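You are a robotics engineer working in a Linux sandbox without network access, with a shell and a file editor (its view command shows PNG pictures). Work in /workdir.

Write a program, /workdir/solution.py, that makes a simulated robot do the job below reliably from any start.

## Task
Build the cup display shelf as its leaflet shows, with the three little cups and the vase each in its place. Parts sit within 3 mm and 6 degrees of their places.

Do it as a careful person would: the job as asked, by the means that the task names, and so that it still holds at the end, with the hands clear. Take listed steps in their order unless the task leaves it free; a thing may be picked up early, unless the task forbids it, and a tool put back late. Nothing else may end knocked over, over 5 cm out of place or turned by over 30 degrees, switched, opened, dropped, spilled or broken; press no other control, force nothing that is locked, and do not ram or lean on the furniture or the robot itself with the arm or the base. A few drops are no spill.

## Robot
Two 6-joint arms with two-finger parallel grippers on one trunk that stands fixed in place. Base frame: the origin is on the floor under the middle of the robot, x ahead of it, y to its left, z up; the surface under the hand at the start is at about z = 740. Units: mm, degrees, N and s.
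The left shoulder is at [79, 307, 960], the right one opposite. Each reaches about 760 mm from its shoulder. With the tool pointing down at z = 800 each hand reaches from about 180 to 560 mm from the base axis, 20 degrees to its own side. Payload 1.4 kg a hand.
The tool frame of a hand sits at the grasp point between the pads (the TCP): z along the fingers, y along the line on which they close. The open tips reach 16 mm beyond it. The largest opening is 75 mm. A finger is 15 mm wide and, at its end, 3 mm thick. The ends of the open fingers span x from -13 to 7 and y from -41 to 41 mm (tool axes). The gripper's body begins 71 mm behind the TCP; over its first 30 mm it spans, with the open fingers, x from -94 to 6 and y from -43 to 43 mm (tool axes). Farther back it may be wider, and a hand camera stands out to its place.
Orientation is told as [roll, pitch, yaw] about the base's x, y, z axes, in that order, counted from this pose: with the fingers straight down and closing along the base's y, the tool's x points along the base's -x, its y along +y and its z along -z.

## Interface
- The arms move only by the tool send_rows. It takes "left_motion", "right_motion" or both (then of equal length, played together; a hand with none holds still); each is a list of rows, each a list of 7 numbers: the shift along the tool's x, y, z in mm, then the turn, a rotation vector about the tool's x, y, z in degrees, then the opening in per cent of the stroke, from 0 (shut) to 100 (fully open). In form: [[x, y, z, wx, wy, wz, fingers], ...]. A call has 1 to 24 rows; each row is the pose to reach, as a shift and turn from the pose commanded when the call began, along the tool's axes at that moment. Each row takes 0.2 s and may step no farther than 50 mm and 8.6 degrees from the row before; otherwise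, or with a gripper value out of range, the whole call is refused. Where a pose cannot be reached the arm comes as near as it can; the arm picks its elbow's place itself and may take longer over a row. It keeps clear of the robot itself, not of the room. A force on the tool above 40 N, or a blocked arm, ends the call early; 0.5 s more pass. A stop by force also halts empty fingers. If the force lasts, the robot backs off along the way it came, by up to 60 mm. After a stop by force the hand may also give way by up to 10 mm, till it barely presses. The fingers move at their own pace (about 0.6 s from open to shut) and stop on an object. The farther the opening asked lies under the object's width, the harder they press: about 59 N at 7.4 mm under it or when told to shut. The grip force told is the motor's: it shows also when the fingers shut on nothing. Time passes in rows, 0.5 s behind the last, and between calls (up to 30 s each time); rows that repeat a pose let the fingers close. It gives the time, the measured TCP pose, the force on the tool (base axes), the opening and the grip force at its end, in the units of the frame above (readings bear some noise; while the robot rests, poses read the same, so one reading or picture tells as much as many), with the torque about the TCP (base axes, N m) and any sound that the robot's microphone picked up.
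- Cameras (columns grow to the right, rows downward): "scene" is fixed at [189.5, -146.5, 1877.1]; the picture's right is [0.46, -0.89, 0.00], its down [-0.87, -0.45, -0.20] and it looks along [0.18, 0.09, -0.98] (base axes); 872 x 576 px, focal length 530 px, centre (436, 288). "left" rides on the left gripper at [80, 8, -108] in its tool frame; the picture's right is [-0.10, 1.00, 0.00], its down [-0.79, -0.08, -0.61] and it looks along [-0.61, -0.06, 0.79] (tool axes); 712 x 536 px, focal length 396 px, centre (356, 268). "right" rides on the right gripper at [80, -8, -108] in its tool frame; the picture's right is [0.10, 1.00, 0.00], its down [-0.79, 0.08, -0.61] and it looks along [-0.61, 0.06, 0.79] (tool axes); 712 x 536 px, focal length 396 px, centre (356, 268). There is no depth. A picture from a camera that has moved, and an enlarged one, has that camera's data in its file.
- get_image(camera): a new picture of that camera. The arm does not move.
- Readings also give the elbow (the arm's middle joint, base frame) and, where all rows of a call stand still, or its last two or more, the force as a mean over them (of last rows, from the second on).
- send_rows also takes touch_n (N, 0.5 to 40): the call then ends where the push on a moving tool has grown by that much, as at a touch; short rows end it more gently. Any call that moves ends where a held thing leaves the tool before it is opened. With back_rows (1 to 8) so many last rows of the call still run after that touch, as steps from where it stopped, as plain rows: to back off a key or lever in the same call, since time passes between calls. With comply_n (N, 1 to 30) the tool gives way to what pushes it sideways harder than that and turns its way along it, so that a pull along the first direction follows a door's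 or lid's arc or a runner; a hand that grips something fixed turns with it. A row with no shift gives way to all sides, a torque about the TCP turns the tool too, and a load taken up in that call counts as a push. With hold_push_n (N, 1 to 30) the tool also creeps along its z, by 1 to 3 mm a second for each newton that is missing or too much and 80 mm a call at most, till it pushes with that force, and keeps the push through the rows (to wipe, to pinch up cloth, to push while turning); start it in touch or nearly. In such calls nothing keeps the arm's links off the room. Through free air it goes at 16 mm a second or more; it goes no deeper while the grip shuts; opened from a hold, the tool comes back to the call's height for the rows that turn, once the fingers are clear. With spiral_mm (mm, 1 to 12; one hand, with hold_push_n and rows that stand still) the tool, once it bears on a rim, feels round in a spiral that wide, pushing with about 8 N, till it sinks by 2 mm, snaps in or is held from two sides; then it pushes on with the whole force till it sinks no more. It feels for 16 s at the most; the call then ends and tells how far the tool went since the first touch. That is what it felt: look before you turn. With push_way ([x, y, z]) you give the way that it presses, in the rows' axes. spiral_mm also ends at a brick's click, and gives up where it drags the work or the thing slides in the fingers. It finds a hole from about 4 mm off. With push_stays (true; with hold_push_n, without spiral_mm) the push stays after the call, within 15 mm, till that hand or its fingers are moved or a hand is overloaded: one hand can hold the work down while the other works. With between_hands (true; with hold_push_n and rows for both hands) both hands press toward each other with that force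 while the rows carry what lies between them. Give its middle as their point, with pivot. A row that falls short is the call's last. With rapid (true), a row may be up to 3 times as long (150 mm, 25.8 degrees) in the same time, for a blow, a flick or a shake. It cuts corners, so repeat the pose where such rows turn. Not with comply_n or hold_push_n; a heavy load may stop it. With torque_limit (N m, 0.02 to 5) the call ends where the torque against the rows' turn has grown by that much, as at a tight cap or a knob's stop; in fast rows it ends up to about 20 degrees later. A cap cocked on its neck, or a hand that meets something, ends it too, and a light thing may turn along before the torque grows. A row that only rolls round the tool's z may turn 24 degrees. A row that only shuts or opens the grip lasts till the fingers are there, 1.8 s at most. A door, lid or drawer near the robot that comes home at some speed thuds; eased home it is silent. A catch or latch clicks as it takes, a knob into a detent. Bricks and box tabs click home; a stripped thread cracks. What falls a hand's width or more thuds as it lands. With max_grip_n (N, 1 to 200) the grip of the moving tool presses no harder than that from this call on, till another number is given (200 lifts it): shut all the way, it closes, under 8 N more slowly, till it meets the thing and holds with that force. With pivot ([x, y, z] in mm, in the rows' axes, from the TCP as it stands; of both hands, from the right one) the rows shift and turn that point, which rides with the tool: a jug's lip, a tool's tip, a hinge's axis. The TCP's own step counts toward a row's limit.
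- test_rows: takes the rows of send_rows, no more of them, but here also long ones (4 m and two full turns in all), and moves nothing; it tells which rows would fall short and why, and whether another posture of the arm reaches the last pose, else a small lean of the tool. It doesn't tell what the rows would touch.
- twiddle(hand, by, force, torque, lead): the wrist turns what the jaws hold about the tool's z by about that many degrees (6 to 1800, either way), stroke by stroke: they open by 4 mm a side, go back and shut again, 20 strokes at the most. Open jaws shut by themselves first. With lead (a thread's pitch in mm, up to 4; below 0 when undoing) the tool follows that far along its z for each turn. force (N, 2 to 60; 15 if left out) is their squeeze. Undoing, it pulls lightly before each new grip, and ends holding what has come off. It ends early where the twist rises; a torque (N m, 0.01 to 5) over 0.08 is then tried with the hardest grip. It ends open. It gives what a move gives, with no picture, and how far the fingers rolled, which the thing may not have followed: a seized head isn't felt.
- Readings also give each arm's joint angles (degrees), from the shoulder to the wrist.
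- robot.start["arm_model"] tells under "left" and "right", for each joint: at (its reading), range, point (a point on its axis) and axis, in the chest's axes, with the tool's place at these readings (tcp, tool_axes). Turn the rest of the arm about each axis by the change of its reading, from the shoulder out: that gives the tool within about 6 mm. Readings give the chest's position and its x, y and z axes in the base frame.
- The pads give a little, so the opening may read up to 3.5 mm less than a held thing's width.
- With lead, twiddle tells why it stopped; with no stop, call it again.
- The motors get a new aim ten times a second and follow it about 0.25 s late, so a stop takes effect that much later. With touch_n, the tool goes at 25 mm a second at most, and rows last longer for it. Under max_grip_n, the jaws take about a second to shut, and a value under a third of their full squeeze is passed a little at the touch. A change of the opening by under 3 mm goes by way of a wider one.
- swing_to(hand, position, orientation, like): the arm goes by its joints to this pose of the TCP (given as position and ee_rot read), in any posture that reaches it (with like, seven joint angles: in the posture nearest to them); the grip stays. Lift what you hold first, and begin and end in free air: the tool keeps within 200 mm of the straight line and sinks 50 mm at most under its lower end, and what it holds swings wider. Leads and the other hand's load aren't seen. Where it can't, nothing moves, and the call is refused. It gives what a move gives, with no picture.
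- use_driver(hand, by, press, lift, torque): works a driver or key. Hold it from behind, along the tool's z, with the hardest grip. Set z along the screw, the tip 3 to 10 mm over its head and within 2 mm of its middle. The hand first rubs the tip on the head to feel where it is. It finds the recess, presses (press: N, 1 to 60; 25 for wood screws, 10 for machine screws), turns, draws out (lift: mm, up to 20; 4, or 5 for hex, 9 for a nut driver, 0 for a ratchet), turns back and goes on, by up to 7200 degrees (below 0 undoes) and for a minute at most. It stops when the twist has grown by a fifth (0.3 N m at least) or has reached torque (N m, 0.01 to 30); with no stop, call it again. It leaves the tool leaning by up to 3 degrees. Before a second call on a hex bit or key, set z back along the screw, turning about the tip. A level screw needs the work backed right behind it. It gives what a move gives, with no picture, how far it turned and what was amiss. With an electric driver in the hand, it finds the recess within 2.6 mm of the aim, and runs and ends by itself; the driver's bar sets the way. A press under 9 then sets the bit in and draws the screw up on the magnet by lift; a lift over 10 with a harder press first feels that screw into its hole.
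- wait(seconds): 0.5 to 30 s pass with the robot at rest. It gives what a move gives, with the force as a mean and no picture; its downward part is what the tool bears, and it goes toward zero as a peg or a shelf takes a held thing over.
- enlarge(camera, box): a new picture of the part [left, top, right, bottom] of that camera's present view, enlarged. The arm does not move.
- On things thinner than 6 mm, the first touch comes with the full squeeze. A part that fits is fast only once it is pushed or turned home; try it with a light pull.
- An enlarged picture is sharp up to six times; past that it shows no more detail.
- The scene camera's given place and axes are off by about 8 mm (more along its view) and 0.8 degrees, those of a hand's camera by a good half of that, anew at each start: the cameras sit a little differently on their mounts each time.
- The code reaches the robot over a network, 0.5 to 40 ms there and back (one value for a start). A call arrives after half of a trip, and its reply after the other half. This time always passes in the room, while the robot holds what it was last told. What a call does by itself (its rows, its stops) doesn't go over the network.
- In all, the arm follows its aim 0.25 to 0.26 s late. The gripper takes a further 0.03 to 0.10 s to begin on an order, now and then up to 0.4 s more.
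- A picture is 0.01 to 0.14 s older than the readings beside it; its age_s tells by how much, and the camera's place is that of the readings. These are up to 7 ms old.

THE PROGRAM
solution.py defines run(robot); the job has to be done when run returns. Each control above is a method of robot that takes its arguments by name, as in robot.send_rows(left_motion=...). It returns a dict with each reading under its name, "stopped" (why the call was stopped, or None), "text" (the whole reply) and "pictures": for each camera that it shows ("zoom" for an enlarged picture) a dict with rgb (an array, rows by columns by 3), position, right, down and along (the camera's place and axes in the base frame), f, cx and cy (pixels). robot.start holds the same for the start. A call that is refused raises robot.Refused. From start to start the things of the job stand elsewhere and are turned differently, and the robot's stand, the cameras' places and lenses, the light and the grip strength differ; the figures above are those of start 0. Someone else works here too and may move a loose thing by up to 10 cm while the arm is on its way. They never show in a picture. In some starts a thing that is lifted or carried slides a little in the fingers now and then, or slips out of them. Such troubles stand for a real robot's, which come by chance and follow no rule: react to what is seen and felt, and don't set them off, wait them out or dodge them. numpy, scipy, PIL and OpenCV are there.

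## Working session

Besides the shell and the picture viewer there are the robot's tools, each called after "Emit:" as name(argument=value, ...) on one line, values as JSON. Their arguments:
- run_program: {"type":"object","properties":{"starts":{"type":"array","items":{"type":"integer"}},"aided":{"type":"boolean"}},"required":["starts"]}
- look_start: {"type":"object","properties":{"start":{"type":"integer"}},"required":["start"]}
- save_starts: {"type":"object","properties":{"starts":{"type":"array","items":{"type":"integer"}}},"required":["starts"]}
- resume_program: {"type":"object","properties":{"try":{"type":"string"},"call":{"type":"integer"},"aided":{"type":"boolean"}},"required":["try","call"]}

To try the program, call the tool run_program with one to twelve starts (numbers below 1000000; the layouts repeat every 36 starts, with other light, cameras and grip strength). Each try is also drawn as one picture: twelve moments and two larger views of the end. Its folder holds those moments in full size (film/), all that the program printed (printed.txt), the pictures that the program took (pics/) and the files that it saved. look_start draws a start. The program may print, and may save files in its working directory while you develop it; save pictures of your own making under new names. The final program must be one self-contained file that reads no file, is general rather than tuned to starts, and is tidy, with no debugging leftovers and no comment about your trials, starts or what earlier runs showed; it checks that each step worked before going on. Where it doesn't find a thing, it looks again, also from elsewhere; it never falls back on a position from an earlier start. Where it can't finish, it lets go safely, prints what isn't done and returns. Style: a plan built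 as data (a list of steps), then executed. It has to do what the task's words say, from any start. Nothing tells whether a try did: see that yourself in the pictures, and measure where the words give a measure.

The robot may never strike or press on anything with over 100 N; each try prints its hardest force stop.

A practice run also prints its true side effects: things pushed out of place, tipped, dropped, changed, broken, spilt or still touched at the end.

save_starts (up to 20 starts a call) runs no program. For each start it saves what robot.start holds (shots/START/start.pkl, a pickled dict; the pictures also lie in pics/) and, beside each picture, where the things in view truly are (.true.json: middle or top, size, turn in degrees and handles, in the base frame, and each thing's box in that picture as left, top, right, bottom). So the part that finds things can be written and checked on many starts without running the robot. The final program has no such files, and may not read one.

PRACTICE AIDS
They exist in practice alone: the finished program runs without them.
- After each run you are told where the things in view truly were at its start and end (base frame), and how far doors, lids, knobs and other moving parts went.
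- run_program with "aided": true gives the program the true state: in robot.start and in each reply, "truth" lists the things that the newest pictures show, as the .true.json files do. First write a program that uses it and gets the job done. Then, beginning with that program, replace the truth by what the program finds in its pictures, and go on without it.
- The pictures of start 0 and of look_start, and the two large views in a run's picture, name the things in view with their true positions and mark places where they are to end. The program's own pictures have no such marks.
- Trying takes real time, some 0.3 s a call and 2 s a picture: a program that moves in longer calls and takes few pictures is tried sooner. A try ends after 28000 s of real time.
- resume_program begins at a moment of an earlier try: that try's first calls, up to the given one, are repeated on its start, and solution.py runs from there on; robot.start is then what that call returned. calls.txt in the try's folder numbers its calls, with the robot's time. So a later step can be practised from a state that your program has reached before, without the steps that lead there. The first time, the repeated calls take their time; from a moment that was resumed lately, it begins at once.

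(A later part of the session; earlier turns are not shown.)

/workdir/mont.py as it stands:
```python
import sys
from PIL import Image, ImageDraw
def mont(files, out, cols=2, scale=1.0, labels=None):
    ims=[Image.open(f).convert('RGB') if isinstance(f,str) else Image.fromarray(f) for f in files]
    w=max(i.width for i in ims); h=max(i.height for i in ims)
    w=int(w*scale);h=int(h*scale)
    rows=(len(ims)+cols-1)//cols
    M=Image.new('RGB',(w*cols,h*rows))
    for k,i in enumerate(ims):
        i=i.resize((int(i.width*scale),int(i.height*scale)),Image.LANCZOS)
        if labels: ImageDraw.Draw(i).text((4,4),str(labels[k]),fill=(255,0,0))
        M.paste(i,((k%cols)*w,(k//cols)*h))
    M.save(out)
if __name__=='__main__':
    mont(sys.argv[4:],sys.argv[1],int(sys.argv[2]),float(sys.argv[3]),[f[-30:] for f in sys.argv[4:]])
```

View /workdir/tmp/m1.png

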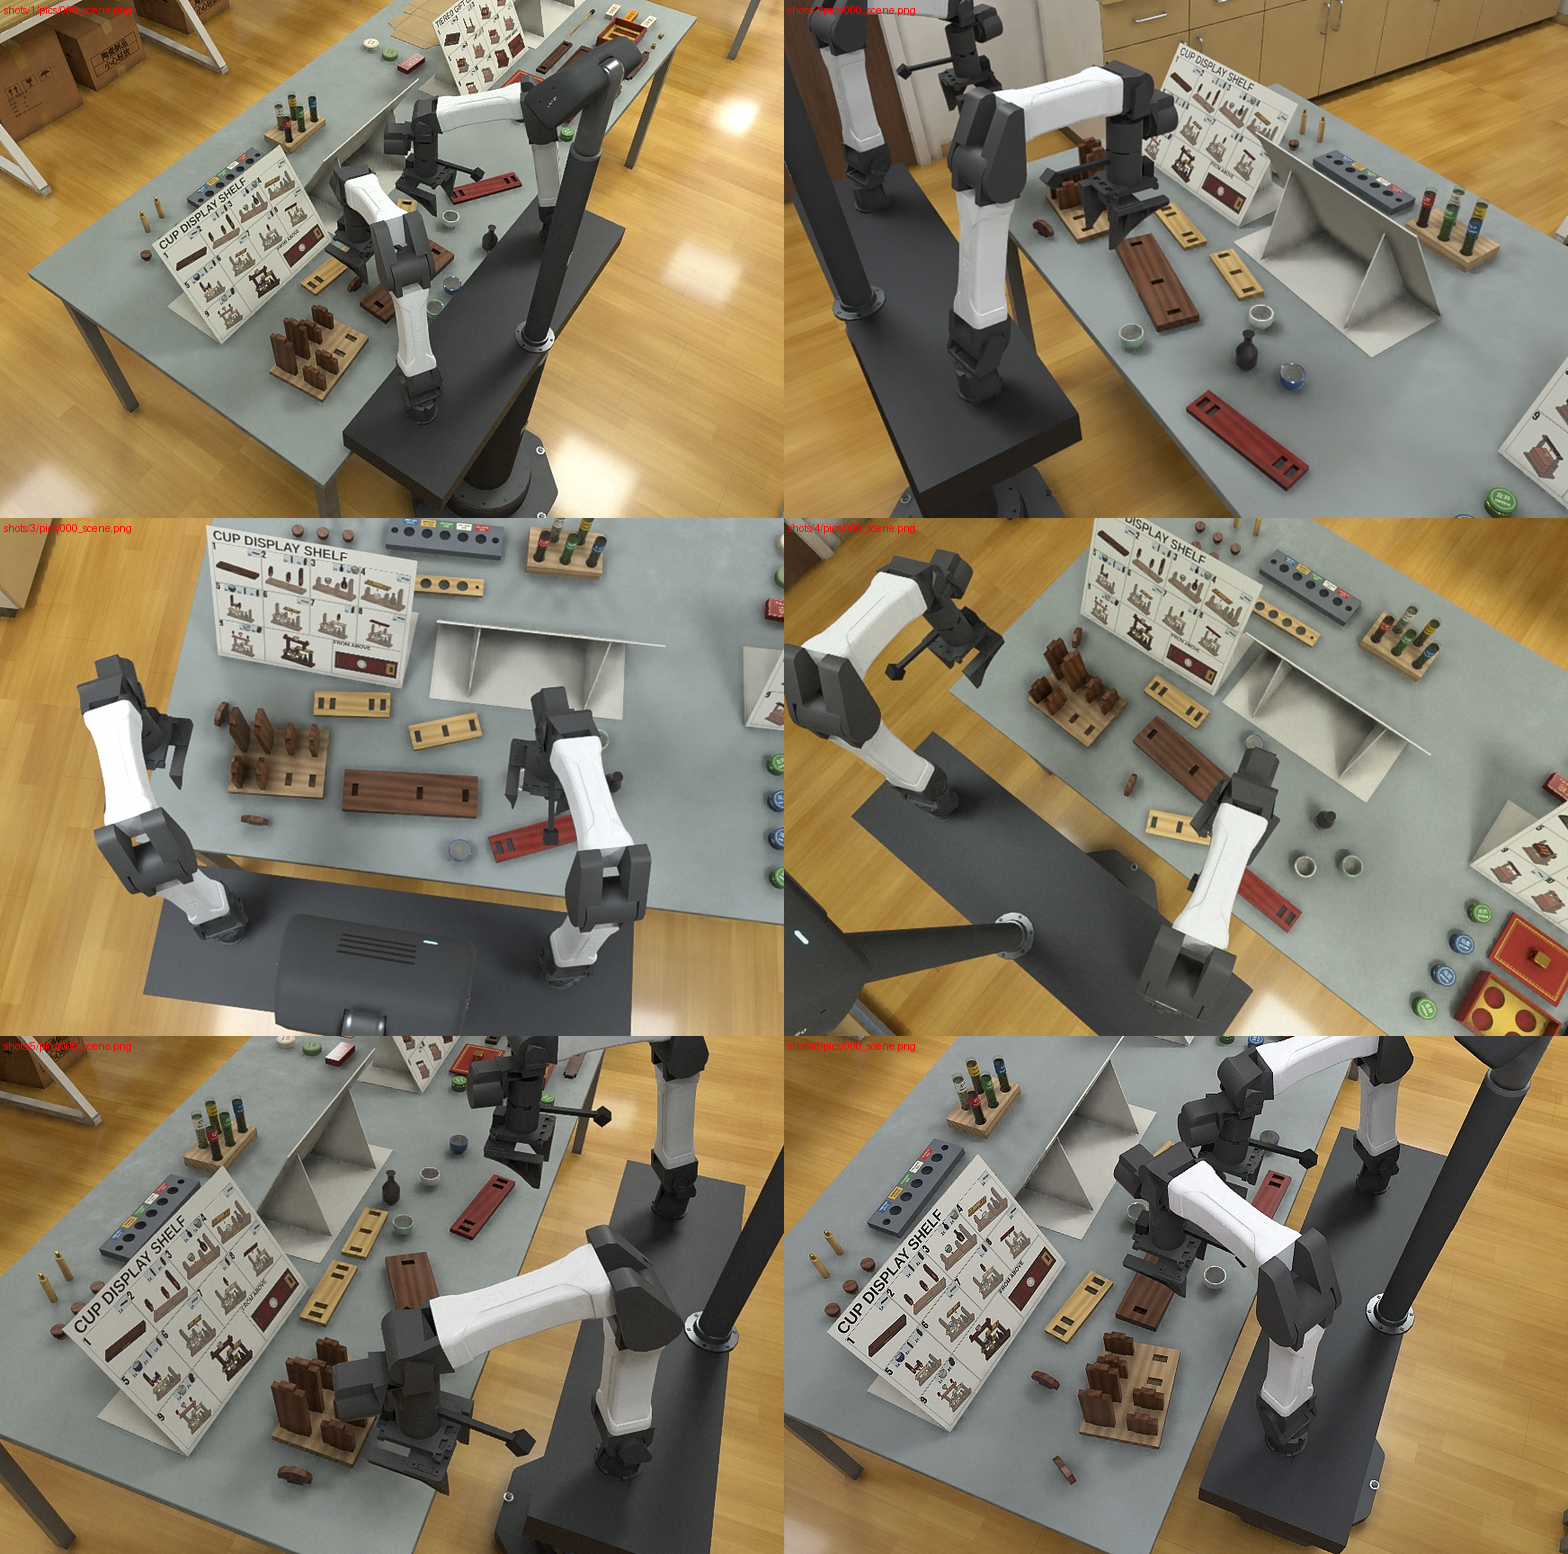

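```bash
cd /workdir
python3 - <<'EOF'
import pickle, numpy as np
from scipy.spatial.transform import Rotation as Ro
np.set_printoptions(precision=2,suppress=True)
def fk(m,q):
    T=np.eye(4)
    for p,a,q0,qi in zip(m['point'],m['axis'],m['at'],q):
        a=np.array(a);p=np.array(p)
        if not a.any(): continue
        R=Ro.from_rotvec(a/np.linalg.norm(a)*np.radians(qi-q0)).as_matrix()
        A=np.eye(4);A[:3,:3]=R;A[:3,3]=p-R@p
        T=T@A
    E=np.eye(4);E[:3,:3]=np.array(m['tool_axes']).T;E[:3,3]=m['tcp']
    return T@E
def pts(m,q):
    T=np.eye(4);out=[]
    for p,a,q0,qi in zip(m['point'],m['axis'],m['at'],q):
        a=np.array(a);p=np.array(p)
        out.append((T[:3,:3]@p+T[:3,3],T[:3,:3]@a))
        if not a.any(): continue
        R=Ro.from_rotvec(a/np.linalg.norm(a)*np.radians(qi-q0)).as_matrix()
        A=np.eye(4);A[:3,:3]=R;A[:3,3]=p-R@p
        T=T@A
    return out
for s in [0,1,2,5,15]:
    d=pickle.load(open(f'/workdir/shots/{s}/start.pkl','rb'))
    for h in ['left','right']:
        m=d['arm_model'][h]
        T=fk(m,[0,0,0,90,90,90,0])
        print(s,h,T[:3,3],T[:3,:3].ravel(), m['at'], d[h+'_joint angles'], np.array(m['tcp'])+[0,0,960]-d[h+'_position'])
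        if s<2:
            for p,a in pts(m,[0,0,0,90,90,90,0]): print('     ',p,a)
EOF
```

```text
0 left [280.96 300.04  83.65] [-1.  0.  0. -0.  1.  0.  0.  0. -1.] [-20.27, 6.66, 0.0, 102.56, 71.66, 90.55, -19.65] [-20.3, 6.7, 0.0, 102.6, 71.7, 90.6, -19.6] [-0.1 -0.1 -0.1]
      [ 60.  300.  -40.9] [ 0.  0. -1.]
      [ 80.03 299.96   0.  ] [0. 1. 0.]
      [ 80.03 299.96   0.  ] [0. 0. 0.]
      [ 80.01 299.96 263.98] [ 0.  1. -0.]
      [324.97 299.99 323.96] [0. 1. 0.]
      [364.49 299.99 249.96] [ 1. -0.  0.]
      [324.95 299.95 214.65] [-0. -0.  1.]
0 right [ 281.   -300.05   83.71] [-1.  0.  0. -0.  1.  0. -0.  0. -1.] [12.35, 8.36, 0.0, 100.15, 71.52, 89.58, 12.13] [12.3, 8.4, 0.0, 100.1, 71.5, 89.6, 12.1] [ 0.1  0.  -0.1]
      [  60.  -300.   -40.9] [0. 0. 1.]
      [  79.97 -299.97   -0.  ] [0. 1. 0.]
      [  79.97 -299.97   -0.  ] [0. 0. 0.]
      [  79.97 -299.98  264.01] [0. 1. 0.]
      [ 325.02 -299.95  324.01] [0. 1. 0.]
      [ 364.47 -299.98  250.03] [-1.  0. -0.]
      [ 325.02 -299.99  214.71] [ 0.  0. -1.]
1 left [280.95 299.97  83.72] [-1. -0. -0. -0.  1. -0.  0. -0. -1.] [32.25, 17.28, 0.0, 88.93, 73.63, 89.37, 31.45] [32.3, 17.3, 0.0, 88.9, 73.6, 89.4, 31.5] [ 0.1 -0.2  0. ]
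      [ 60.  300.  -40.9] [ 0.  0. -1.]
      [ 80.   299.97   0.  ] [0. 1. 0.]
      [ 80.   299.97   0.  ] [0. 0. 0.]
      [ 79.96 300.   264.  ] [0. 1. 0.]
      [324.95 299.96 323.98] [0. 1. 0.]
      [364.47 299.96 249.97] [ 1. -0. -0.]
      [325.   299.98 214.68] [0. 0. 1.]
1 right [ 281.03 -299.97   83.64] [-1. -0. -0. -0.  1. -0.  0.  0. -1.] [28.52, 11.66, 0.0, 96.23, 72.03, 89.41, 28.19] [28.5, 11.7, 0.0, 96.2, 72.0, 89.4, 28.2] [0.1 0.2 0. ]
      [  60.  -300.   -40.9] [0. 0. 1.]
      [  80.05 -299.97    0.  ] [-0.  1.  0.]
      [  80.05 -299.97    0.  ] [0. 0. 0.]
      [  79.98 -299.91  264.03] [-0.  1.  0.]
      [ 325.02 -299.95  324.01] [-0.  1.  0.]
      [ 364.52 -299.96  249.95] [-1. -0.  0.]
      [ 325.06 -299.96  214.71] [-0. -0. -1.]
2 left [281.01 300.03  83.66] [-1.  0. -0.  0.  1. -0.  0. -0. -1.] [-18.15, 7.11, 0.0, 102.09, 71.55, 90.46, -17.45] [-18.1, 7.1, 0.0, 102.1, 71.6, 90.5, -17.5] [0.  0.1 0.2]
2 right [ 281.04 -299.97   83.73] [-1.  0.  0.  0.  1. -0. -0. -0. -1.] [12.92, 9.35, 0.0, 87.44, 83.12, 89.32, 12.68] [12.9, 9.4, 0.0, 87.4, 83.1, 89.3, 12.7] [0.2 0.2 0. ]
5 left [280.96 300.07  83.75] [-1. -0. -0. -0.  1.  0.  0.  0. -1.] [-31.56, 6.25, 0.0, 103.07, 71.37, 90.25, -30.86] [-31.6, 6.3, 0.0, 103.1, 71.4, 90.3, -30.9] [-0.1  0.   0.1]
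5 right [ 280.98 -300.02   83.72] [-1.  0.  0.  0.  1.  0. -0.  0. -1.] [29.3, 12.7, 0.0, 84.68, 82.71, 89.35, 28.65] [29.3, 12.7, 0.0, 84.7, 82.7, 89.3, 28.7] [ 0.1 -0.2 -0.1]
15 left [281.04 299.99  83.69] [-1.  0. -0.  0.  1. -0.  0. -0. -1.] [-43.13, 22.98, 0.0, 80.93, 75.5, 90.58, -42.49] [-43.1, 23.0, 0.0, 80.9, 75.5, 90.6, -42.5] [0.1 0.  0. ]
15 right [ 280.96 -299.97   83.72] [-1. -0.  0. -0.  1.  0. -0.  0. -1.] [44.96, 18.32, 0.0, 87.8, 73.87, 90.63, 44.14] [45.0, 18.3, 0.0, 87.8, 73.9, 90.6, 44.1] [ 0.   0.  -0.2]
```

```bash
cd /workdir; cat > kin.py <<'EOF'
import numpy as np
from scipy.spatial.transform import Rotation as Ro
np.set_printoptions(precision=2,suppress=True,linewidth=200)
def rx(a):
    c,s=np.cos(np.radians(a)),np.sin(np.radians(a)); T=np.eye(4); T[1:3,1:3]=[[c,-s],[s,c]]; return T
def ry(a):
    c,s=np.cos(np.radians(a)),np.sin(np.radians(a)); T=np.eye(4); T[0,0]=T[2,2]=c; T[0,2]=s; T[2,0]=-s; return T
def rz(a):
    c,s=np.cos(np.radians(a)),np.sin(np.radians(a)); T=np.eye(4); T[:2,:2]=[[c,-s],[s,c]]; return T
def tr(x,y,z):
    T=np.eye(4); T[:3,3]=x,y,z; return T
DOWN=np.diag([-1.,1,-1,1])
SIDE={'left':1,'right':-1}
def inv(T):
    I=np.eye(4); I[:3,:3]=T[:3,:3].T; I[:3,3]=-T[:3,:3].T@T[:3,3]; return I
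def fk(h,a):
    return tr(60,300*SIDE[h],960)@rz(a[0])@tr(20,0,0)@ry(a[1])@tr(0,0,264)@ry(a[2])@tr(245,0,60)@ry(a[3])@tr(0,0,-74)@rx(a[4])@rz(a[5])@tr(-44,0,-166.3)@DOWN
def ik(h,T):
    W=T[:3,3]-166.3*T[:3,2]-44*T[:3,0]-[60,300*SIDE[h],960]
    a1=np.degrees(np.arctan2(W[1],W[0]))
    R=(rz(-a1)@T@DOWN)[:3,:3]
    phi,a5,a6=Ro.from_matrix(R).as_euler('YXZ',degrees=True)
    r=np.hypot(W[0],W[1])-20+74*np.sin(np.radians(phi)); z=W[2]+74*np.cos(np.radians(phi))
    d=np.hypot(r,z); L1,L2=264,np.hypot(245,60)
    c=(L1*L1+d*d-L2*L2)/(2*L1*d)
    if abs(c)>1: return None
    a2=np.degrees(np.arctan2(r,z)-np.arccos(c))
    a3=np.degrees(np.pi-np.arccos((L1*L1+L2*L2-d*d)/(2*L1*L2))-np.arctan2(245,60))
    return np.array([a1,a2,a3,phi-a2-a3,a5,a6])
def read_pose(r,h):
    T=np.eye(4); T[:3,:3]=Ro.from_euler('xyz',r[h+'_ee_rot'],degrees=True).as_matrix(); T=T@DOWN; T[:3,3]=r[h+'_position']; return T
def read_q(r,h):
    q=r[h+'_joint angles']; s=SIDE[h]
    return np.array([-s*q[0],q[1],q[3]-90,q[4]-90,s*(q[5]-90),s*q[6]])
def cam_pose(p):
    T=np.eye(4); R=np.array([p['right'],p['down'],p['along']]).T; U,_,V=np.linalg.svd(R); T[:3,:3]=U@V; T[:3,3]=p['position']; return T
def delta(A,B):
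    D=inv(A)@B
    return np.r_[D[:3,3],Ro.from_matrix(D[:3,:3]).as_rotvec(degrees=True)]
def twist(v):
    T=np.eye(4); T[:3,:3]=Ro.from_rotvec(v[3:],degrees=True).as_matrix(); T[:3,3]=v[:3]; return T
class Arm:
    def __init__(s,robot,h):
        s.robot=robot; s.h=h; s.r=robot.start; s.cmd=read_pose(s.r,h); s.g=100
    def rows(s,Ts,g=None,**kw):
        if g is not None: s.g=g
        for i in range(0,len(Ts),24):
            ch=Ts[i:i+24]
            s.r=s.robot.send_rows(**{s.h+'_motion':[[*map(float,delta(s.cmd,T)),s.g] for T in ch]},**kw)
            s.cmd=ch[-1]
            if s.r['stopped']: print('STOP',s.r['stopped'])
        return s.r
    def goq(s,a,g=None,step=35,hold=1):
        a0=ik(s.h,s.cmd); n=1
        while True:
            Ts=[fk(s.h,a0+(a-a0)*(k/n)) for k in range(n+1)]
            D=np.array([delta(A,B) for A,B in zip(Ts,Ts[1:])])
            if np.linalg.norm(D[:,:3],axis=1).max()<step and np.linalg.norm(D[:,3:],axis=1).max()<8: break
            n+=1
        return s.rows(Ts[1:]+Ts[-1:]*hold,g)
    def go(s,T,**kw): return s.goq(ik(s.h,T),**kw)
    def q(s): return ik(s.h,read_pose(s.r,s.h))
def tool(x,y,z,yaw=0,tilt=0,side=0):
    return tr(x,y,z)@rz(yaw)@ry(-tilt)@rx(side)@DOWN
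EOF
cat > solution.py <<'EOF'
import sys; sys.path.insert(0,'/workdir')
from kin import *
import pickle, os, time
def run(robot):
    print(os.getcwd(), os.cpu_count())
    A=Arm(robot,'right'); 
    def rep(tag):
        print(tag,'t',A.r['time'],'cmd',ik('right',A.cmd),'err',A.q()-ik('right',A.cmd),'dpos',read_pose(A.r,'right')[:3,3]-A.cmd[:3,3],'F',A.r['right_wrist_force'],A.r['right_moment'],'qchk',A.q()-read_q(A.r,'right'))
    t=time.time()
    A.go(tool(380,-200,950)); rep('go'); print(A.r['text']); print(A.r.keys(), A.r['pictures'].keys(), time.time()-t)
    q0=ik('right',A.cmd)
    for j in range(6):
        for d in [4,0,-0.3,-0.6,-0.9,-1.2,-1.8,-2.4,-4,0]:
            q=q0.copy(); q[j]+=d
            A.goq(q,hold=0); rep(f'j{j} {d}')
    A.r=robot.wait(seconds=3); rep('wait'); print(A.r['text'])
    print(time.time()-t)
EOF
```

```text
(no output)
```

Emit:
run_program(starts=[3])

```text
start 3: the program ran to its end; ended at 49 s after 62 calls; force stops 0; side effects: none; picture: runs/003_start3/film.png
truly, at the start (base frame, mm): shelf plinth middle [381.0, 5.0, 751.0], turned -86.0 degrees; short upright middle [374.0, 362.0, 783.0], turned -87.0 degrees; short upright middle [377.0, 312.0, 783.0], turned -87.0 degrees; tall upright middle [454.0, 367.0, 817.0], turned -87.0 degrees; short upright middle [459.0, 267.0, 783.0], turned -87.0 degrees; tall upright middle [457.0, 317.0, 817.0], turned -87.0 degrees; short upright middle [462.0, 217.0, 783.0], turned -87.0 degrees; four-slot board middle [567.0, 155.0, 746.0], turned -84.0 degrees; three-slot board middle [530.0, -53.0, 746.0], turned -71.0 degrees; long top board middle [327.0, -277.0, 746.0], turned 113.0 degrees; end crest middle [507.0, 431.0, 760.0], turned 78.0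 degrees; end crest middle [282.0, 316.0, 760.0], turned 179.0 degrees; thimble cup middle [543.0, -373.0, 756.0], turned 46.0 degrees; little vase middle [448.0, -403.0, 781.0], turned -37.0 degrees; thimble cup middle [271.0, -109.0, 756.0], turned 163.0 degrees; thimble cup middle [434.0, -226.0, 756.0], turned 91.0 degrees
truly, at the end (base frame, mm): shelf plinth middle [381.0, 5.0, 751.0], turned -86.0 degrees; short upright middle [374.0, 362.0, 783.0], turned -87.0 degrees; short upright middle [377.0, 312.0, 783.0], turned -87.0 degrees; tall upright middle [454.0, 367.0, 817.0], turned -87.0 degrees; short upright middle [459.0, 267.0, 783.0], turned -87.0 degrees; tall upright middle [457.0, 317.0, 817.0], turned -87.0 degrees; short upright middle [462.0, 217.0, 783.0], turned -87.0 degrees; four-slot board middle [567.0, 155.0, 746.0], turned -84.0 degrees; three-slot board middle [530.0, -53.0, 746.0], turned -71.0 degrees; long top board middle [327.0, -277.0, 746.0], turned 113.0 degrees; end crest middle [507.0, 431.0, 760.0], turned 78.0 degrees; end crest middle [282.0, 316.0, 760.0], turned 179.0 degrees; thimble cup middle [543.0, -373.0, 756.0], turned 46.0 degrees; little vase middle [448.0, -403.0, 781.0], turned -37.0 degrees; thimble cup middle [271.0, -109.0, 756.0], turned 163.0 degrees; thimble cup middle [434.0, -226.0, 756.0], turned 91.0 degrees
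k [ 0.05  0.03 -0.01 -0.02 -0.09 -0.05]
j5 -0.6 t 41.2 cmd [ 15.36  23.56  -7.14 -16.42   0.   -15.96] err [-0.17 -0.72  0.16 -0.26 -0.43  0.97] dpos [ 1.1  -2.76  3.1 ] F [1.2, 0.0, 1.7] [-0.05, 0.04, 0.06] qchk [-0.01 -0.06  0.12 -0.08 -0.03 -0.09]
j5 -0.9 t 42.0 cmd [ 15.36  23.56  -7.14 -16.42   0.   -16.26] err [-0.19 -0.65  0.12 -0.12 -0.28  0.89] dpos [ 0.59 -2.49  3.  ] F [-2.0, -1.0, -0.3] [-0.05, -0.03, 0.06] qchk [-0.02  0.01  0.08 -0.04  0.02 -0.07]
j5 -1.2 t 42.7 cmd [ 15.36  23.56  -7.14 -16.42   0.   -16.56] err [-0.1  -0.62  0.01 -0.14 -0.31  0.7 ] dpos [ 0.99 -1.82  3.2 ] F [1.7, -0.5, 2.2] [-0.04, 0.03, 0.11] qchk [ 0.06  0.04 -0.03  0.05 -0.01  0.04]
j5 -1.8 t 43.5 cmd [ 15.36  23.56  -7.14 -16.42   0.   -17.16] err [-0.11 -0.62  0.07 -0.1  -0.29  0.81] dpos [ 0.58 -1.98  3.  ] F [-3.2, -0.6, -1.3] [-0.02, -0.07, 0.05] qchk [-0.04  0.04  0.03 -0.02  0.01  0.05]
j5 -2.4 t 44.2 cmd [ 15.36  23.56  -7.14 -16.42   0.   -17.76] err [-0.11 -0.65  0.08 -0.16 -0.33  0.81] dpos [ 0.86 -2.04  3.1 ] F [1.2, -0.1, 1.3] [-0.03, 0.04, 0.07] qchk [-0.05  0.01  0.04  0.02 -0.03 -0.05]
j5 -4 t 44.9 cmd [ 15.36  23.56  -7.14 -16.42   0.   -19.36] err [-0.07 -0.64  0.02 -0.11 -0.35  0.97] dpos [ 0.79 -1.97  3.3 ] F [0.7, -0.4, 1.3] [-0.03, 0.07, 0.11] qchk [-0.01  0.02 -0.02  0.08 -0.05  0.01]
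j5 0 t 45.7 cmd [ 15.36  23.56  -7.14 -16.42   0.   -15.36] err [-0.11 -0.6   0.04 -0.09 -0.3  -1.29] dpos [ 0.7 -0.4  3. ] F [0.2, -0.4, 0.7] [0.02, 0.02, -0.07] qchk [-0.05  0.06  0.   -0.01  0.    0.05]
wait t 49.2 cmd [ 15.36  23.56  -7.14 -16.42   0.   -15.36] err [-0.12 -0.6   0.09 -0.14 -0.29 -0.68] dpos [ 0.7 -0.9  2.8] F [0.9, -0.3, 1.3] [-0.02, 0.02, -0.06] qchk [-0.06  0.06 -0.05  0.04  0.01 -0.04]
time: 49.2
left_position: [275.5, 442.6, 1008.8]
left_ee_rot: [0.4, 0.7, 0.6]
left_wrist_force: [1.3, -0.4, -0.2]
left_mean force: [0.01, -0.01, -0.03]
left_moment: [0.02, -0.04, 0.01]
left_grip_width: 75.0
left_gripper_force: 0.1
left_joint angles: [-28.5, 5.9, 0.0, 92.0, 82.5, 90.6, -27.9]
left_elbow: [101.0, 321.9, 1223.0]
right_position: [380.7, -200.9, 952.8]
right_ee_rot: [-0.1, -0.7, -0.8]
right_wrist_force: [0.9, -0.3, 1.3]
right_mean force: [0.6, 0.0, 1.41]
right_moment: [-0.02, 0.02, -0.06]
right_grip_width: 75.0
right_gripper_force: 0.1
right_joint angles: [15.3, 22.9, 0.0, 83.0, 73.4, 90.3, 16.0]
right_elbow: [179.1, -267.9, 1203.1]
chest position: [-0.0, -0.0, 959.9]
chest axes: [[1.0, 0.0, 0.0], [0.0, 1.0, 0.0], [0.0, 0.0, 1.0]]
46.836692094802856
```

```bash
cd /workdir; cat runs/003_start3/printed.txt | sed -e 's/cmd \[[^]]*\]//' -e 's/qchk.*//' | head -85 | cut -c1-170; head -5 runs/003_start3/calls.txt | cut -c1-300
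```

```text
/workdir/runs/003_start3 2
go t 1.2  err [-0.33 -0.95  0.88 -0.35  0.41  0.63] dpos [-1.9 -1.8  1.8] F [-6.6, -3.2, -2.9] [0.09, -0.04, 0.04] 
time: 1.2
left_position: [275.4, 442.6, 1008.8]
left_ee_rot: [0.4, 0.7, 0.6]
left_wrist_force: [0.1, 0.1, 0.4]
left_moment: [0.0, 0.01, -0.01]
left_grip_width: 75.0
left_gripper_force: 0.1
left_joint angles: [-28.5, 5.9, 0.0, 92.0, 82.5, 90.6, -27.9]
left_elbow: [101.0, 321.9, 1223.0]
right_position: [378.1, -201.8, 951.8]
right_ee_rot: [0.5, -0.3, 0.3]
right_wrist_force: [-6.6, -3.2, -2.9]
right_moment: [0.09, -0.04, 0.04]
right_grip_width: 75.0
right_gripper_force: 0.0
right_joint angles: [15.0, 22.6, 0.0, 83.7, 73.2, 89.6, 14.7]
right_elbow: [177.0, -269.0, 1203.9]
right joints allow a turn about the tool's z of: [100.0, -140.0]
chest position: [-0.0, -0.0, 959.9]
chest axes: [[1.0, 0.0, 0.0], [0.0, 1.0, 0.0], [0.0, 0.0, 1.0]]
dict_keys(['stopped', 'text', 'time', 'left_position', 'left_ee_rot', 'left_wrist_force', 'left_moment', 'left_grip_width', 'left_gripper_force', 'left_joint angles', 'le
j0 4 t 1.9  err [-0.03 -0.9   0.75 -0.21  0.21  0.43] dpos [-2.24 -0.68  2.1 ] F [-2.5, -1.2, 0.4] [-0.05, -0.04, 0.07] 
j0 0 t 2.7  err [ 0.16 -0.84  0.51  0.11  0.05  0.44] dpos [-2.8  0.   2.8] F [-4.5, -1.8, -2.5] [0.1, 0.02, 0.02] 
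j0 -0.3 t 3.4  err [ 0.28 -0.89  0.59 -0.02  0.02  0.42] dpos [-2.82  0.68  2.7 ] F [-2.8, -1.3, -0.5] [0.01, 0.0, 0.03] 
j0 -0.6 t 4.1  err [ 0.32 -0.83  0.59  0.02  0.05  0.48] dpos [-3.03  0.86  2.4 ] F [-6.7, -1.7, -2.0] [0.0, -0.02, 0.04] 
j0 -0.9 t 4.9  err [ 0.4  -0.84  0.59  0.04  0.05  0.5 ] dpos [-3.23  1.34  2.5 ] F [-7.0, -1.4, -2.3] [0.02, -0.01, -0.01] 
j0 -1.2 t 5.6  err [ 0.2  -0.86  0.58 -0.05  0.12  0.5 ] dpos [-2.52  0.52  2.6 ] F [-2.9, 1.2, -1.8] [0.0, -0.01, 0.06] 
j0 -1.8 t 6.3  err [ 0.4  -0.94  0.62  0.01  0.02  0.5 ] dpos [-3.18  1.3   2.9 ] F [-7.4, -0.4, -1.8] [0.02, -0.07, 0.06] 
j0 -2.4 t 7.1  err [ 0.33 -0.9   0.57  0.02  0.02  0.47] dpos [-2.91  0.99  2.9 ] F [-7.8, -0.8, -2.1] [0.03, 0.0, 0.04] 
j0 -4 t 7.8  err [ 0.12 -0.98  0.63 -0.06 -0.01  0.58] dpos [-2.5  -0.23  3.  ] F [-4.9, -0.4, -1.1] [0.01, 0.02, 0.0] 
j0 0 t 8.6  err [-0.39 -0.89  0.49 -0.03  0.09  0.49] dpos [-1.2 -2.8  3.1] F [-4.5, -1.4, -0.1] [-0.09, -0.03, 0.05] 
j1 4 t 9.3  err [-0.24 -0.97  0.6  -0.04  0.13  0.47] dpos [-1.69 -1.91  3.25] F [-2.7, -1.0, -0.6] [0.03, 0.02, 0.04] 
j1 0 t 10.0  err [-0.23  1.63  0.42  0.11  0.06  0.44] dpos [ -2.3  -2.2 -10.3] F [1.9, -0.3, -2.1] [0.01, -0.02, 0.02] 
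j1 -0.3 t 10.8  err [-0.24  1.65  0.48  0.01  0.08  0.44] dpos [ -2.15  -2.11 -10.75] F [2.6, -0.5, -1.6] [0.0, 0.03, 0.0] 
j1 -0.6 t 11.5  err [-0.22  1.38  0.38  0.05  0.12  0.43] dpos [-1.78 -1.82 -8.9 ] F [4.4, -0.1, -0.8] [-0.01, 0.03, 0.0] 
j1 -0.9 t 12.2  err [-0.19  1.53  0.39  0.09  0.09  0.39] dpos [-2.01 -1.73 -9.75] F [2.4, -0.4, -2.4] [-0.04, -0.01, 0.01] 
j1 -1.2 t 13.0  err [-0.18  1.7   0.3   0.13  0.04  0.38] dpos [ -1.74  -1.74 -10.3 ] F [1.7, -0.3, -2.7] [0.01, -0.02, 0.04] 
j1 -1.8 t 13.7  err [-0.18  1.34  0.3   0.04  0.07  0.38] dpos [-1.25 -1.54 -8.4 ] F [3.4, 0.0, -0.9] [-0.01, 0.02, 0.01] 
j1 -2.4 t 14.5  err [-0.18  1.75  0.27  0.06  0.02  0.48] dpos [ -1.14  -1.74 -10.6 ] F [2.4, -0.5, -2.3] [0.02, -0.03, 0.0] 
j1 -4 t 15.2  err [-0.19  1.2   0.02  0.18  0.03  0.41] dpos [-0.33 -1.48 -6.6 ] F [3.7, 1.0, -0.6] [-0.02, 0.03, 0.01] 
j1 0 t 15.9  err [-0.18 -1.18  0.35 -0.02  0.08  0.48] dpos [-1.  -1.5  5.2] F [-1.9, -1.1, -0.6] [0.01, 0.02, 0.03] 
j2 4 t 16.7  err [-0.15 -1.08 -0.59  0.12  0.14  0.36] dpos [ 2.64 -0.01  7.8 ] F [-1.0, 0.6, 1.2] [-0.01, -0.05, 0.07] 
j2 0 t 17.4  err [-0.15 -0.92  0.87  0.05  0.    0.35] dpos [-3.5 -2.1  1.9] F [-5.5, -2.8, -1.3] [0.01, 0.06, 0.07] 
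j2 -0.3 t 18.2  err [-0.23 -0.86  0.62  0.1   0.09  0.43] dpos [-2.57 -2.15  2.5 ] F [-7.7, -2.8, -2.8] [-0.01, -0.02, 0.03] 
j2 -0.6 t 18.9  err [-0.22 -0.85  0.9   0.02  0.06  0.42] dpos [-3.43 -2.4   1.39] F [-5.0, -1.2, -2.1] [-0.02, 0.0, 0.01] 
j2 -0.9 t 19.6  err [-0.17 -0.83  1.   -0.02  0.11  0.37] dpos [-3.79 -2.04  0.88] F [-5.2, -2.0, -2.5] [-0.01, 0.01, 0.01] 
j2 -1.2 t 20.4  err [-0.21 -0.79  0.9   0.05  0.03  0.41] dpos [-3.54 -2.49  1.06] F [-6.9, -2.0, -3.8] [-0.03, -0.03, -0.02] 
j2 -1.8 t 21.1  err [-0.26 -0.76  0.87  0.02  0.07  0.37] dpos [-3.23 -2.57  0.99] F [-6.4, -3.0, -2.5] [0.02, 0.02, 0.0] 
j2 -2.4 t 21.9  err [-0.19 -0.82  1.3  -0.05 -0.01  0.3 ] dpos [-4.8  -2.75 -0.4 ] F [-6.3, -1.0, -2.8] [0.02, 0.01, 0.03] 
j2 -4 t 22.6  err [-0.22 -0.8   1.12 -0.06  0.03  0.35] dpos [-3.96 -2.62  0.17] F [-5.6, -1.4, -1.1] [0.0, 0.05, 0.05] 
j2 0 t 23.3  err [-0.18 -0.75 -0.48 -0.03  0.08  0.39] dpos [ 2.5 -0.5  5.9] F [0.9, 0.1, 1.2] [-0.01, -0.02, 0.0] 
j3 4 t 24.1  err [-0.14 -0.83 -0.28 -1.37  0.1   0.34] dpos [6.86 1.11 4.06] F [-2.5, -1.5, 1.3] [0.0, -0.03, 0.05] 
j3 0 t 24.8  err [-0.15 -0.65 -0.41  0.84  0.04  0.35] dpos [-1.4 -1.4  5.7] F [-1.8, -1.1, 1.1] [0.04, 0.07, 0.04] 
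j3 -0.3 t 25.5  err [-0.12 -0.76 -0.3   0.32  0.03  0.33] dpos [ 0.29 -0.83  5.52] F [-0.4, -0.4, 1.0] [0.0, 0.06, -0.01] 
j3 -0.6 t 26.3  err [-0.14 -0.73 -0.35  0.42  0.08  0.34] dpos [ 0.07 -0.87  5.63] F [0.3, 0.1, 3.1] [-0.03, 0.05, -0.02] 
j3 -0.9 t 27.0  err [-0.14 -0.73 -0.31  0.59  0.05  0.35] dpos [-0.74 -1.2   5.64] F [-2.1, -1.5, 1.5] [-0.03, 0.03, -0.01] 
j3 -1.2 t 27.8  err [-0.11 -0.81 -0.03  0.17  0.02  0.32] dpos [-0.26 -0.94  4.74] F [1.0, -0.5, 3.4] [-0.02, 0.05, 0.01] 
j3 -1.8 t 28.5  err [-0.13 -0.79  0.02  0.29  0.01  0.34] dpos [-0.9  -1.31  4.51] F [0.6, -0.1, 1.2] [-0.03, 0.06, 0.0] 
j3 -2.4 t 29.2  err [-0.2  -0.7  -0.07  0.45  0.1   0.42] dpos [-1.14 -1.58  4.47] F [1.3, -0.4, 0.9] [-0.02, 0.06, 0.05] 
j3 -4 t 30.0  err [-0.17 -0.75 -0.01  0.71  0.05  0.4 ] dpos [-2.46 -1.87  4.67] F [-2.4, -1.0, -0.5] [-0.01, 0.06, 0.01] 
j3 0 t 30.7  err [-0.23 -0.73 -0.02 -0.92  0.07  0.34] dpos [ 4.3 -0.3  3.5] F [-2.0, -0.3, -0.5] [0.0, -0.01, 0.01] 
j4 4 t 31.4  err [-0.19 -0.74 -0.02 -0.49 -1.23  0.37] dpos [ 3.47 -4.16  3.38] F [-0.3, -0.5, 0.2] [-0.08, -0.06, 0.01] 
j4 0 t 32.4  err [-0.22 -0.6  -0.2  -0.01  0.71  0.42] dpos [0.8 0.7 4.2] F [-1.1, -0.7, 0.2] [0.07, -0.01, 0.0] 
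j4 -0.3 t 33.1  err [-0.16 -0.64 -0.06 -0.08  0.51  0.36] dpos [0.57 0.44 3.76] F [-2.5, -0.6, 0.0] [0.05, -0.01, 0.06] 
j4 -0.6 t 33.9  err [-0.21 -0.7  -0.03 -0.12  0.68  0.31] dpos [0.54 0.68 4.01] F [-1.6, -1.3, 0.0] [0.04, 0.0, -0.02] 
j4 -0.9 t 34.6  err [-0.14 -0.73 -0.02 -0.21  0.64  0.34] dpos [0.81 1.02 4.06] F [1.9, 0.8, 2.1] [-0.01, 0.04, -0.02] 
j4 -1.2 t 35.3  err [-0.12 -0.64 -0.07 -0.06  0.58  0.32] dpos [0.38 0.86 3.81] F [0.2, -0.7, 0.6] [0.0, 0.0, 0.04] 
j4 -1.8 t 36.1  err [-0.21 -0.67 -0.   -0.18  0.74  0.41] dpos [0.61 0.84 3.68] F [1.8, 0.2, 2.1] [0.06, 0.05, 0.02] 
j4 -2.4 t 36.8  err [-0.15 -0.69  0.07 -0.22  0.52  0.35] dpos [0.55 0.52 3.44] F [1.5, -1.0, 1.9] [0.02, 0.08, 0.01] 
j4 -4 t 37.5  err [-0.11 -0.61 -0.13 -0.04  0.69  0.39] dpos [0.42 1.21 3.81] F [1.1, -0.1, 0.9] [0.06, 0.02, 0.03] 
j4 0 t 38.3  err [-0.09 -0.7   0.13 -0.23 -1.25  0.29] dpos [ 1.6 -4.1  3. ] F [2.7, 0.0, 2.4] [-0.04, -0.01, 0.03] 
j5 4 t 39.0  err [-0.22 -0.63 -0.01 -0.05 -0.56 -1.18] dpos [ 1.09 -1.83  3.4 ] F [-1.3, 0.0, 0.8] [-0.07, -0.03, -0.06] 
j5 0 t 39.8  err [-0.22 -0.64  0.04 -0.11 -0.49  1.32] dpos [ 1.1 -3.5  3.2] F [-2.2, -1.3, -0.4] [-0.06, -0.03, 0.07] 
j5 -0.3 t 40.5  err [-0.21 -0.63  0.03 -0.1  -0.49  1.11] dpos [ 1.1  -3.33  3.2 ] F [-2.4, -1.3, 0.8] [-0.06, -0.02, 0.05] 
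j5 -0.6 t 41.2  err [-0.17 -0.72  0.16 -0.26 -0.43  0.97] dpos [ 1.1  -2.76  3.1 ] F [1.2, 0.0, 1.7] [-0.05, 0.04, 0.06] 
j5 -0.9 t 42.0  err [-0.19 -0.65  0.12 -0.12 -0.28  0.89] dpos [ 0.59 -2.49  3.  ] F [-2.0, -1.0, -0.3] [-0.05, -0.03, 0.06] 
j5 -1.2 t 42.7  err [-0.1  -0.62  0.01 -0.14 -0.31  0.7 ] dpos [ 0.99 -1.82  3.2 ] F [1.7, -0.5, 2.2] [-0.04, 0.03, 0.11] 
j5 -1.8 t 43.5  err [-0.11 -0.62  0.07 -0.1  -0.29  0.81] dpos [ 0.58 -1.98  3.  ] F [-3.2, -0.6, -1.3] [-0.02, -0.07, 0.05] 
j5 -2.4 t 44.2  err [-0.11 -0.65  0.08 -0.16 -0.33  0.81] dpos [ 0.86 -2.04  3.1 ] F [1.2, -0.1, 1.3] [-0.03, 0.04, 0.07] 
j5 -4 t 44.9  err [-0.07 -0.64  0.02 -0.11 -0.35  0.97] dpos [ 0.79 -1.97  3.3 ] F [0.7, -0.4, 1.3] [-0.03, 0.07, 0.11] 
j5 0 t 45.7  err [-0.11 -0.6   0.04 -0.09 -0.3  -1.29] dpos [ 0.7 -0.4  3. ] F [0.2, -0.4, 0.7] [0.02, 0.02, -0.07] 
wait t 49.2  err [-0.12 -0.6   0.09 -0.14 -0.29 -0.68] dpos [ 0.7 -0.9  2.8] F [0.9, -0.3, 1.3] [-0.02, 0.02, -0.06] 
time: 49.2
1 1.2 s send_rows
2 1.9 s send_rows
3 2.7 s send_rows
4 3.4 s send_rows
5 4.1 s send_rows
```

```bash
cd /workdir; cat > solution.py <<'EOF'
import sys; sys.path.insert(0,'/workdir')
from kin import *
import pickle, os, time
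def run(robot):
    log=[]
    A={h:Arm(robot,h) for h in SIDE}
    def snap(h,tag,box=None):
        r=robot.get_image(camera=h) if box is None else robot.enlarge(camera=h,box=box)
        p=r['pictures'][h if box is None else 'zoom']
        if not log: print(r.keys(), r['text'])
        a=A.get(h,A['left'])
        log.append(dict(h=h,tag=tag,box=box,pic=p,r={k:v for k,v in r.items() if k!='pictures'},last={k:v for k,v in a.r.items() if k!='pictures'},cmd=a.cmd))
    def aim(h,P,dist,yaw,tilt,side=0):
        T=tool(0,0,0,yaw,tilt,side)
        d=np.array([-0.42,0,0.91]); c=np.array([80,0,-108.])
        T[:3,3]=np.array(P)-T[:3,:3]@(c+d*dist)
        q=ik(h,T)
        print(h,T[:3,3],q)
        if q is None or q[3]>-2 or abs(q[5])>118: print('unreach'); return False
        A[h].go(T,hold=3); return True
    A['left'].go(tool(300,440,1000))
    for yaw,tilt,dist in [(0,0,300),(0,0,250),(45,0,280),(90,0,280),(120,0,280),(45,20,280),(45,-15,280),(0,20,300),(-30,0,280),(70,30,300),(0,0,300)]:
        if aim('right',[381,-20,762],dist,yaw,tilt): snap('right',f'pl {yaw} {tilt} {dist}')
    snap('right','zoom',[250,60,490,240])
    for g in [100,75,50,25,0]:
        A['right'].rows([A['right'].cmd]*4,g); snap('right',f'grip {g}')
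    A['right'].rows([A['right'].cmd]*4,100)
    for P,yaw,tilt,dist in [([530,-53,752],30,10,280),([327,-277,752],0,0,280),([327,-277,752],90,0,280),([448,-403,780],0,10,280),([448,-403,780],0,40,300),([434,-226,760],0,35,260)]:
        if aim('right',P,dist,yaw,tilt): snap('right',f'ob {P}')
    snap('right','zoom',[250,60,490,240])
    A['right'].go(tool(300,-400,1000))
    for P,yaw,tilt,dist in [([420,290,800],0,0,300),([420,290,800],-60,0,300),([420,290,800],-90,20,330),([420,290,800],0,30,330),([420,290,800],60,10,330),([567,155,752],-30,10,320),([282,316,760],0,-10,240),([282,316,760],90,0,240),([507,431,760],0,15,330),([381,20,762],-45,0,280),([381,20,762],-90,0,280),([381,20,762],0,0,280)]:
        if aim('left',P,dist,yaw,tilt):
            snap('left',f'ob {P}')
            if P[0] in (282,507,567) or yaw==-90: snap('left','zoom',[236,70,476,250])
    snap('scene','scene')
    pickle.dump(log,open('log.pkl','wb'))
EOF
```

```text
(no output)
```

Emit:
run_program(starts=[3], aided=true)

```text
start 3: the program ran to its end; ended at 94 s after 78 calls; force stops 0; side effects: none; picture: runs/004_start3/film.png
truly, at the start (base frame, mm): shelf plinth middle [381.0, 5.0, 751.0], turned -86.0 degrees; short upright middle [374.0, 362.0, 783.0], turned -87.0 degrees; short upright middle [377.0, 312.0, 783.0], turned -87.0 degrees; tall upright middle [454.0, 367.0, 817.0], turned -87.0 degrees; short upright middle [459.0, 267.0, 783.0], turned -87.0 degrees; tall upright middle [457.0, 317.0, 817.0], turned -87.0 degrees; short upright middle [462.0, 217.0, 783.0], turned -87.0 degrees; four-slot board middle [567.0, 155.0, 746.0], turned -84.0 degrees; three-slot board middle [530.0, -53.0, 746.0], turned -71.0 degrees; long top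 board middle [327.0, -277.0, 746.0], turned 113.0 degrees; end crest middle [507.0, 431.0, 760.0], turned 78.0 degrees; end crest middle [282.0, 316.0, 760.0], turned 179.0 degrees; thimble cup middle [543.0, -373.0, 756.0], turned 46.0 degrees; little vase middle [448.0, -403.0, 781.0], turned -37.0 degrees; thimble cup middle [271.0, -109.0, 756.0], turned 163.0 degrees; thimble cup middle [434.0, -226.0, 756.0], turned 91.0 degrees
truly, at the end (base frame, mm): shelf plinth middle [381.0, 5.0, 751.0], turned -86.0 degrees; short upright middle [374.0, 362.0, 783.0], turned -87.0 degrees; short upright middle [377.0, 312.0, 783.0], turned -87.0 degrees; tall upright middle [454.0, 367.0, 817.0], turned -87.0 degrees; short upright middle [459.0, 267.0, 783.0], turned -87.0 degrees; tall upright middle [457.0, 317.0, 817.0], turned -87.0 degrees; short upright middle [462.0, 217.0, 783.0], turned -87.0 degrees; four-slot board middle [567.0, 155.0, 746.0], turned -84.0 degrees; three-slot board middle [530.0, -53.0, 746.0], turned -71.0 degrees; long top board middle [327.0, -277.0, 746.0], turned 113.0 degrees; end crest middle [507.0, 431.0, 760.0], turned 78.0 degrees; end crest middle [282.0, 316.0, 760.0], turned 179.0 degrees; thimble cup middle [543.0, -373.0, 756.0], turned 46.0 degrees; little vase middle [448.0, -403.0, 781.0], turned -37.0 degrees; thimble cup middle [271.0, -109.0, 756.0], turned 163.0 degrees; thimble cup middle [434.0, -226.0, 756.0], turned 91.0 degrees
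right [335. -20. 927.] [ 41.27  35.25 -19.6  -15.65   0.   -41.27]
dict_keys(['stopped', 'text', 'taken', 'truth', 'pictures']) taken
right [356.  -20.  881.5] [ 39.47  40.45 -17.77 -22.68   0.   -39.47]
right [354.41 -46.59 908.8 ] [ 41.16  37.55 -19.2  -18.35   0.     3.84]
right [381.  -57.6 908.8] [ 41.74  37.   -18.3  -18.7    0.    48.26]
right [399.8  -52.56 908.8 ] [ 41.94  36.25 -17.08 -19.17   0.    78.06]
right [320.51 -80.49 887.09] [ 39.89   9.85  25.33 -55.11   1.75   4.81]
right [382.18 -18.82 913.53] None
unreach
right [281.34 -20.   901.32] [ 53.68  15.26  14.54 -41.97 -16.   -51.97]
right [348.44  -1.2  908.8 ] [ 40.29  36.47 -17.42 -19.04   0.   -70.29]
right [ 339.16 -134.96  881.89] [ 24.95   3.17  35.73 -61.09  20.72  40.94]
right [335. -20. 927.] [ 41.27  35.25 -19.6  -15.65   0.   -41.27]
right [475.86 -84.26 890.04] [ 27.5   48.54 -34.68 -23.86   0.43   2.47]
right [ 289.4 -277.   898.8] [  4.81   3.62  29.69 -33.3    0.    -4.81]
right [ 327.  -314.6  898.8] [  6.28   2.39  30.98 -33.37   0.    83.72]
right [ 385.48 -403.    918.04] [-16.86  16.67   8.63 -34.88   2.89  16.61]
right [ 306.7  -403.    876.83] [-30.69 -18.71  60.25 -77.34  19.15  24.45]
right [ 336.32 -226.    848.59] [ 18.83  -7.49  57.74 -83.79 -10.67 -15.61]
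left [374. 290. 965.] [ -1.6   19.    -4.25 -14.74   0.     1.6 ]
left [397.   329.84 965.  ] [ -1.32  19.22  -4.55 -14.67   0.   -58.68]
left [420.   410.84 960.66] [  19.34   26.63  -15.02   -4.74  -18.83 -110.48]
left [273.1  290.   937.24] [ -3.41 -32.11  49.56 -47.41   1.7    2.95]
left [374.45 211.1  979.2 ] [-13.36  11.96   0.38 -15.23   9.58  73.11]
left [493.05 197.69 922.97] [-13.81  41.35 -29.67 -21.29  -2.78 -15.96]
left [280.69 316.   872.33] [  3.13  13.54  27.42 -30.98   0.54  -3.08]
left [282.  295.2 870.4] [ 10.01  -4.41  44.67 -40.25   0.    79.99]
left [400.63 431.   930.58] [ 21.07  16.99   5.45 -36.48  -5.34 -20.41]
left [354.41  46.59 908.8 ] [-41.16  37.55 -19.2  -18.35   0.    -3.84]
left [381.   57.6 908.8] [-41.74  37.   -18.3  -18.7    0.   -48.26]
left [343.4  20.  908.8] [-40.54  37.16 -18.55 -18.6    0.    40.54]
```

```bash
cd /workdir; ls runs; cat runs/*4_start3/printed.txt | cut -c1-300 | head -70
```

```text
001_start0
003_start3
004_start3
right [335. -20. 927.] [ 41.27  35.25 -19.6  -15.65   0.   -41.27]
dict_keys(['stopped', 'text', 'taken', 'truth', 'pictures']) taken
right [356.  -20.  881.5] [ 39.47  40.45 -17.77 -22.68   0.   -39.47]
right [354.41 -46.59 908.8 ] [ 41.16  37.55 -19.2  -18.35   0.     3.84]
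right [381.  -57.6 908.8] [ 41.74  37.   -18.3  -18.7    0.    48.26]
right [399.8  -52.56 908.8 ] [ 41.94  36.25 -17.08 -19.17   0.    78.06]
right [320.51 -80.49 887.09] [ 39.89   9.85  25.33 -55.11   1.75   4.81]
right [382.18 -18.82 913.53] None
unreach
right [281.34 -20.   901.32] [ 53.68  15.26  14.54 -41.97 -16.   -51.97]
right [348.44  -1.2  908.8 ] [ 40.29  36.47 -17.42 -19.04   0.   -70.29]
right [ 339.16 -134.96  881.89] [ 24.95   3.17  35.73 -61.09  20.72  40.94]
right [335. -20. 927.] [ 41.27  35.25 -19.6  -15.65   0.   -41.27]
right [475.86 -84.26 890.04] [ 27.5   48.54 -34.68 -23.86   0.43   2.47]
right [ 289.4 -277.   898.8] [  4.81   3.62  29.69 -33.3    0.    -4.81]
right [ 327.  -314.6  898.8] [  6.28   2.39  30.98 -33.37   0.    83.72]
right [ 385.48 -403.    918.04] [-16.86  16.67   8.63 -34.88   2.89  16.61]
right [ 306.7  -403.    876.83] [-30.69 -18.71  60.25 -77.34  19.15  24.45]
right [ 336.32 -226.    848.59] [ 18.83  -7.49  57.74 -83.79 -10.67 -15.61]
left [374. 290. 965.] [ -1.6   19.    -4.25 -14.74   0.     1.6 ]
left [397.   329.84 965.  ] [ -1.32  19.22  -4.55 -14.67   0.   -58.68]
left [420.   410.84 960.66] [  19.34   26.63  -15.02   -4.74  -18.83 -110.48]
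left [273.1  290.   937.24] [ -3.41 -32.11  49.56 -47.41   1.7    2.95]
left [374.45 211.1  979.2 ] [-13.36  11.96   0.38 -15.23   9.58  73.11]
left [493.05 197.69 922.97] [-13.81  41.35 -29.67 -21.29  -2.78 -15.96]
left [280.69 316.   872.33] [  3.13  13.54  27.42 -30.98   0.54  -3.08]
left [282.  295.2 870.4] [ 10.01  -4.41  44.67 -40.25   0.    79.99]
left [400.63 431.   930.58] [ 21.07  16.99   5.45 -36.48  -5.34 -20.41]
left [354.41  46.59 908.8 ] [-41.16  37.55 -19.2  -18.35   0.    -3.84]
left [381.   57.6 908.8] [-41.74  37.   -18.3  -18.7    0.   -48.26]
left [343.4  20.  908.8] [-40.54  37.16 -18.55 -18.6    0.    40.54]
```

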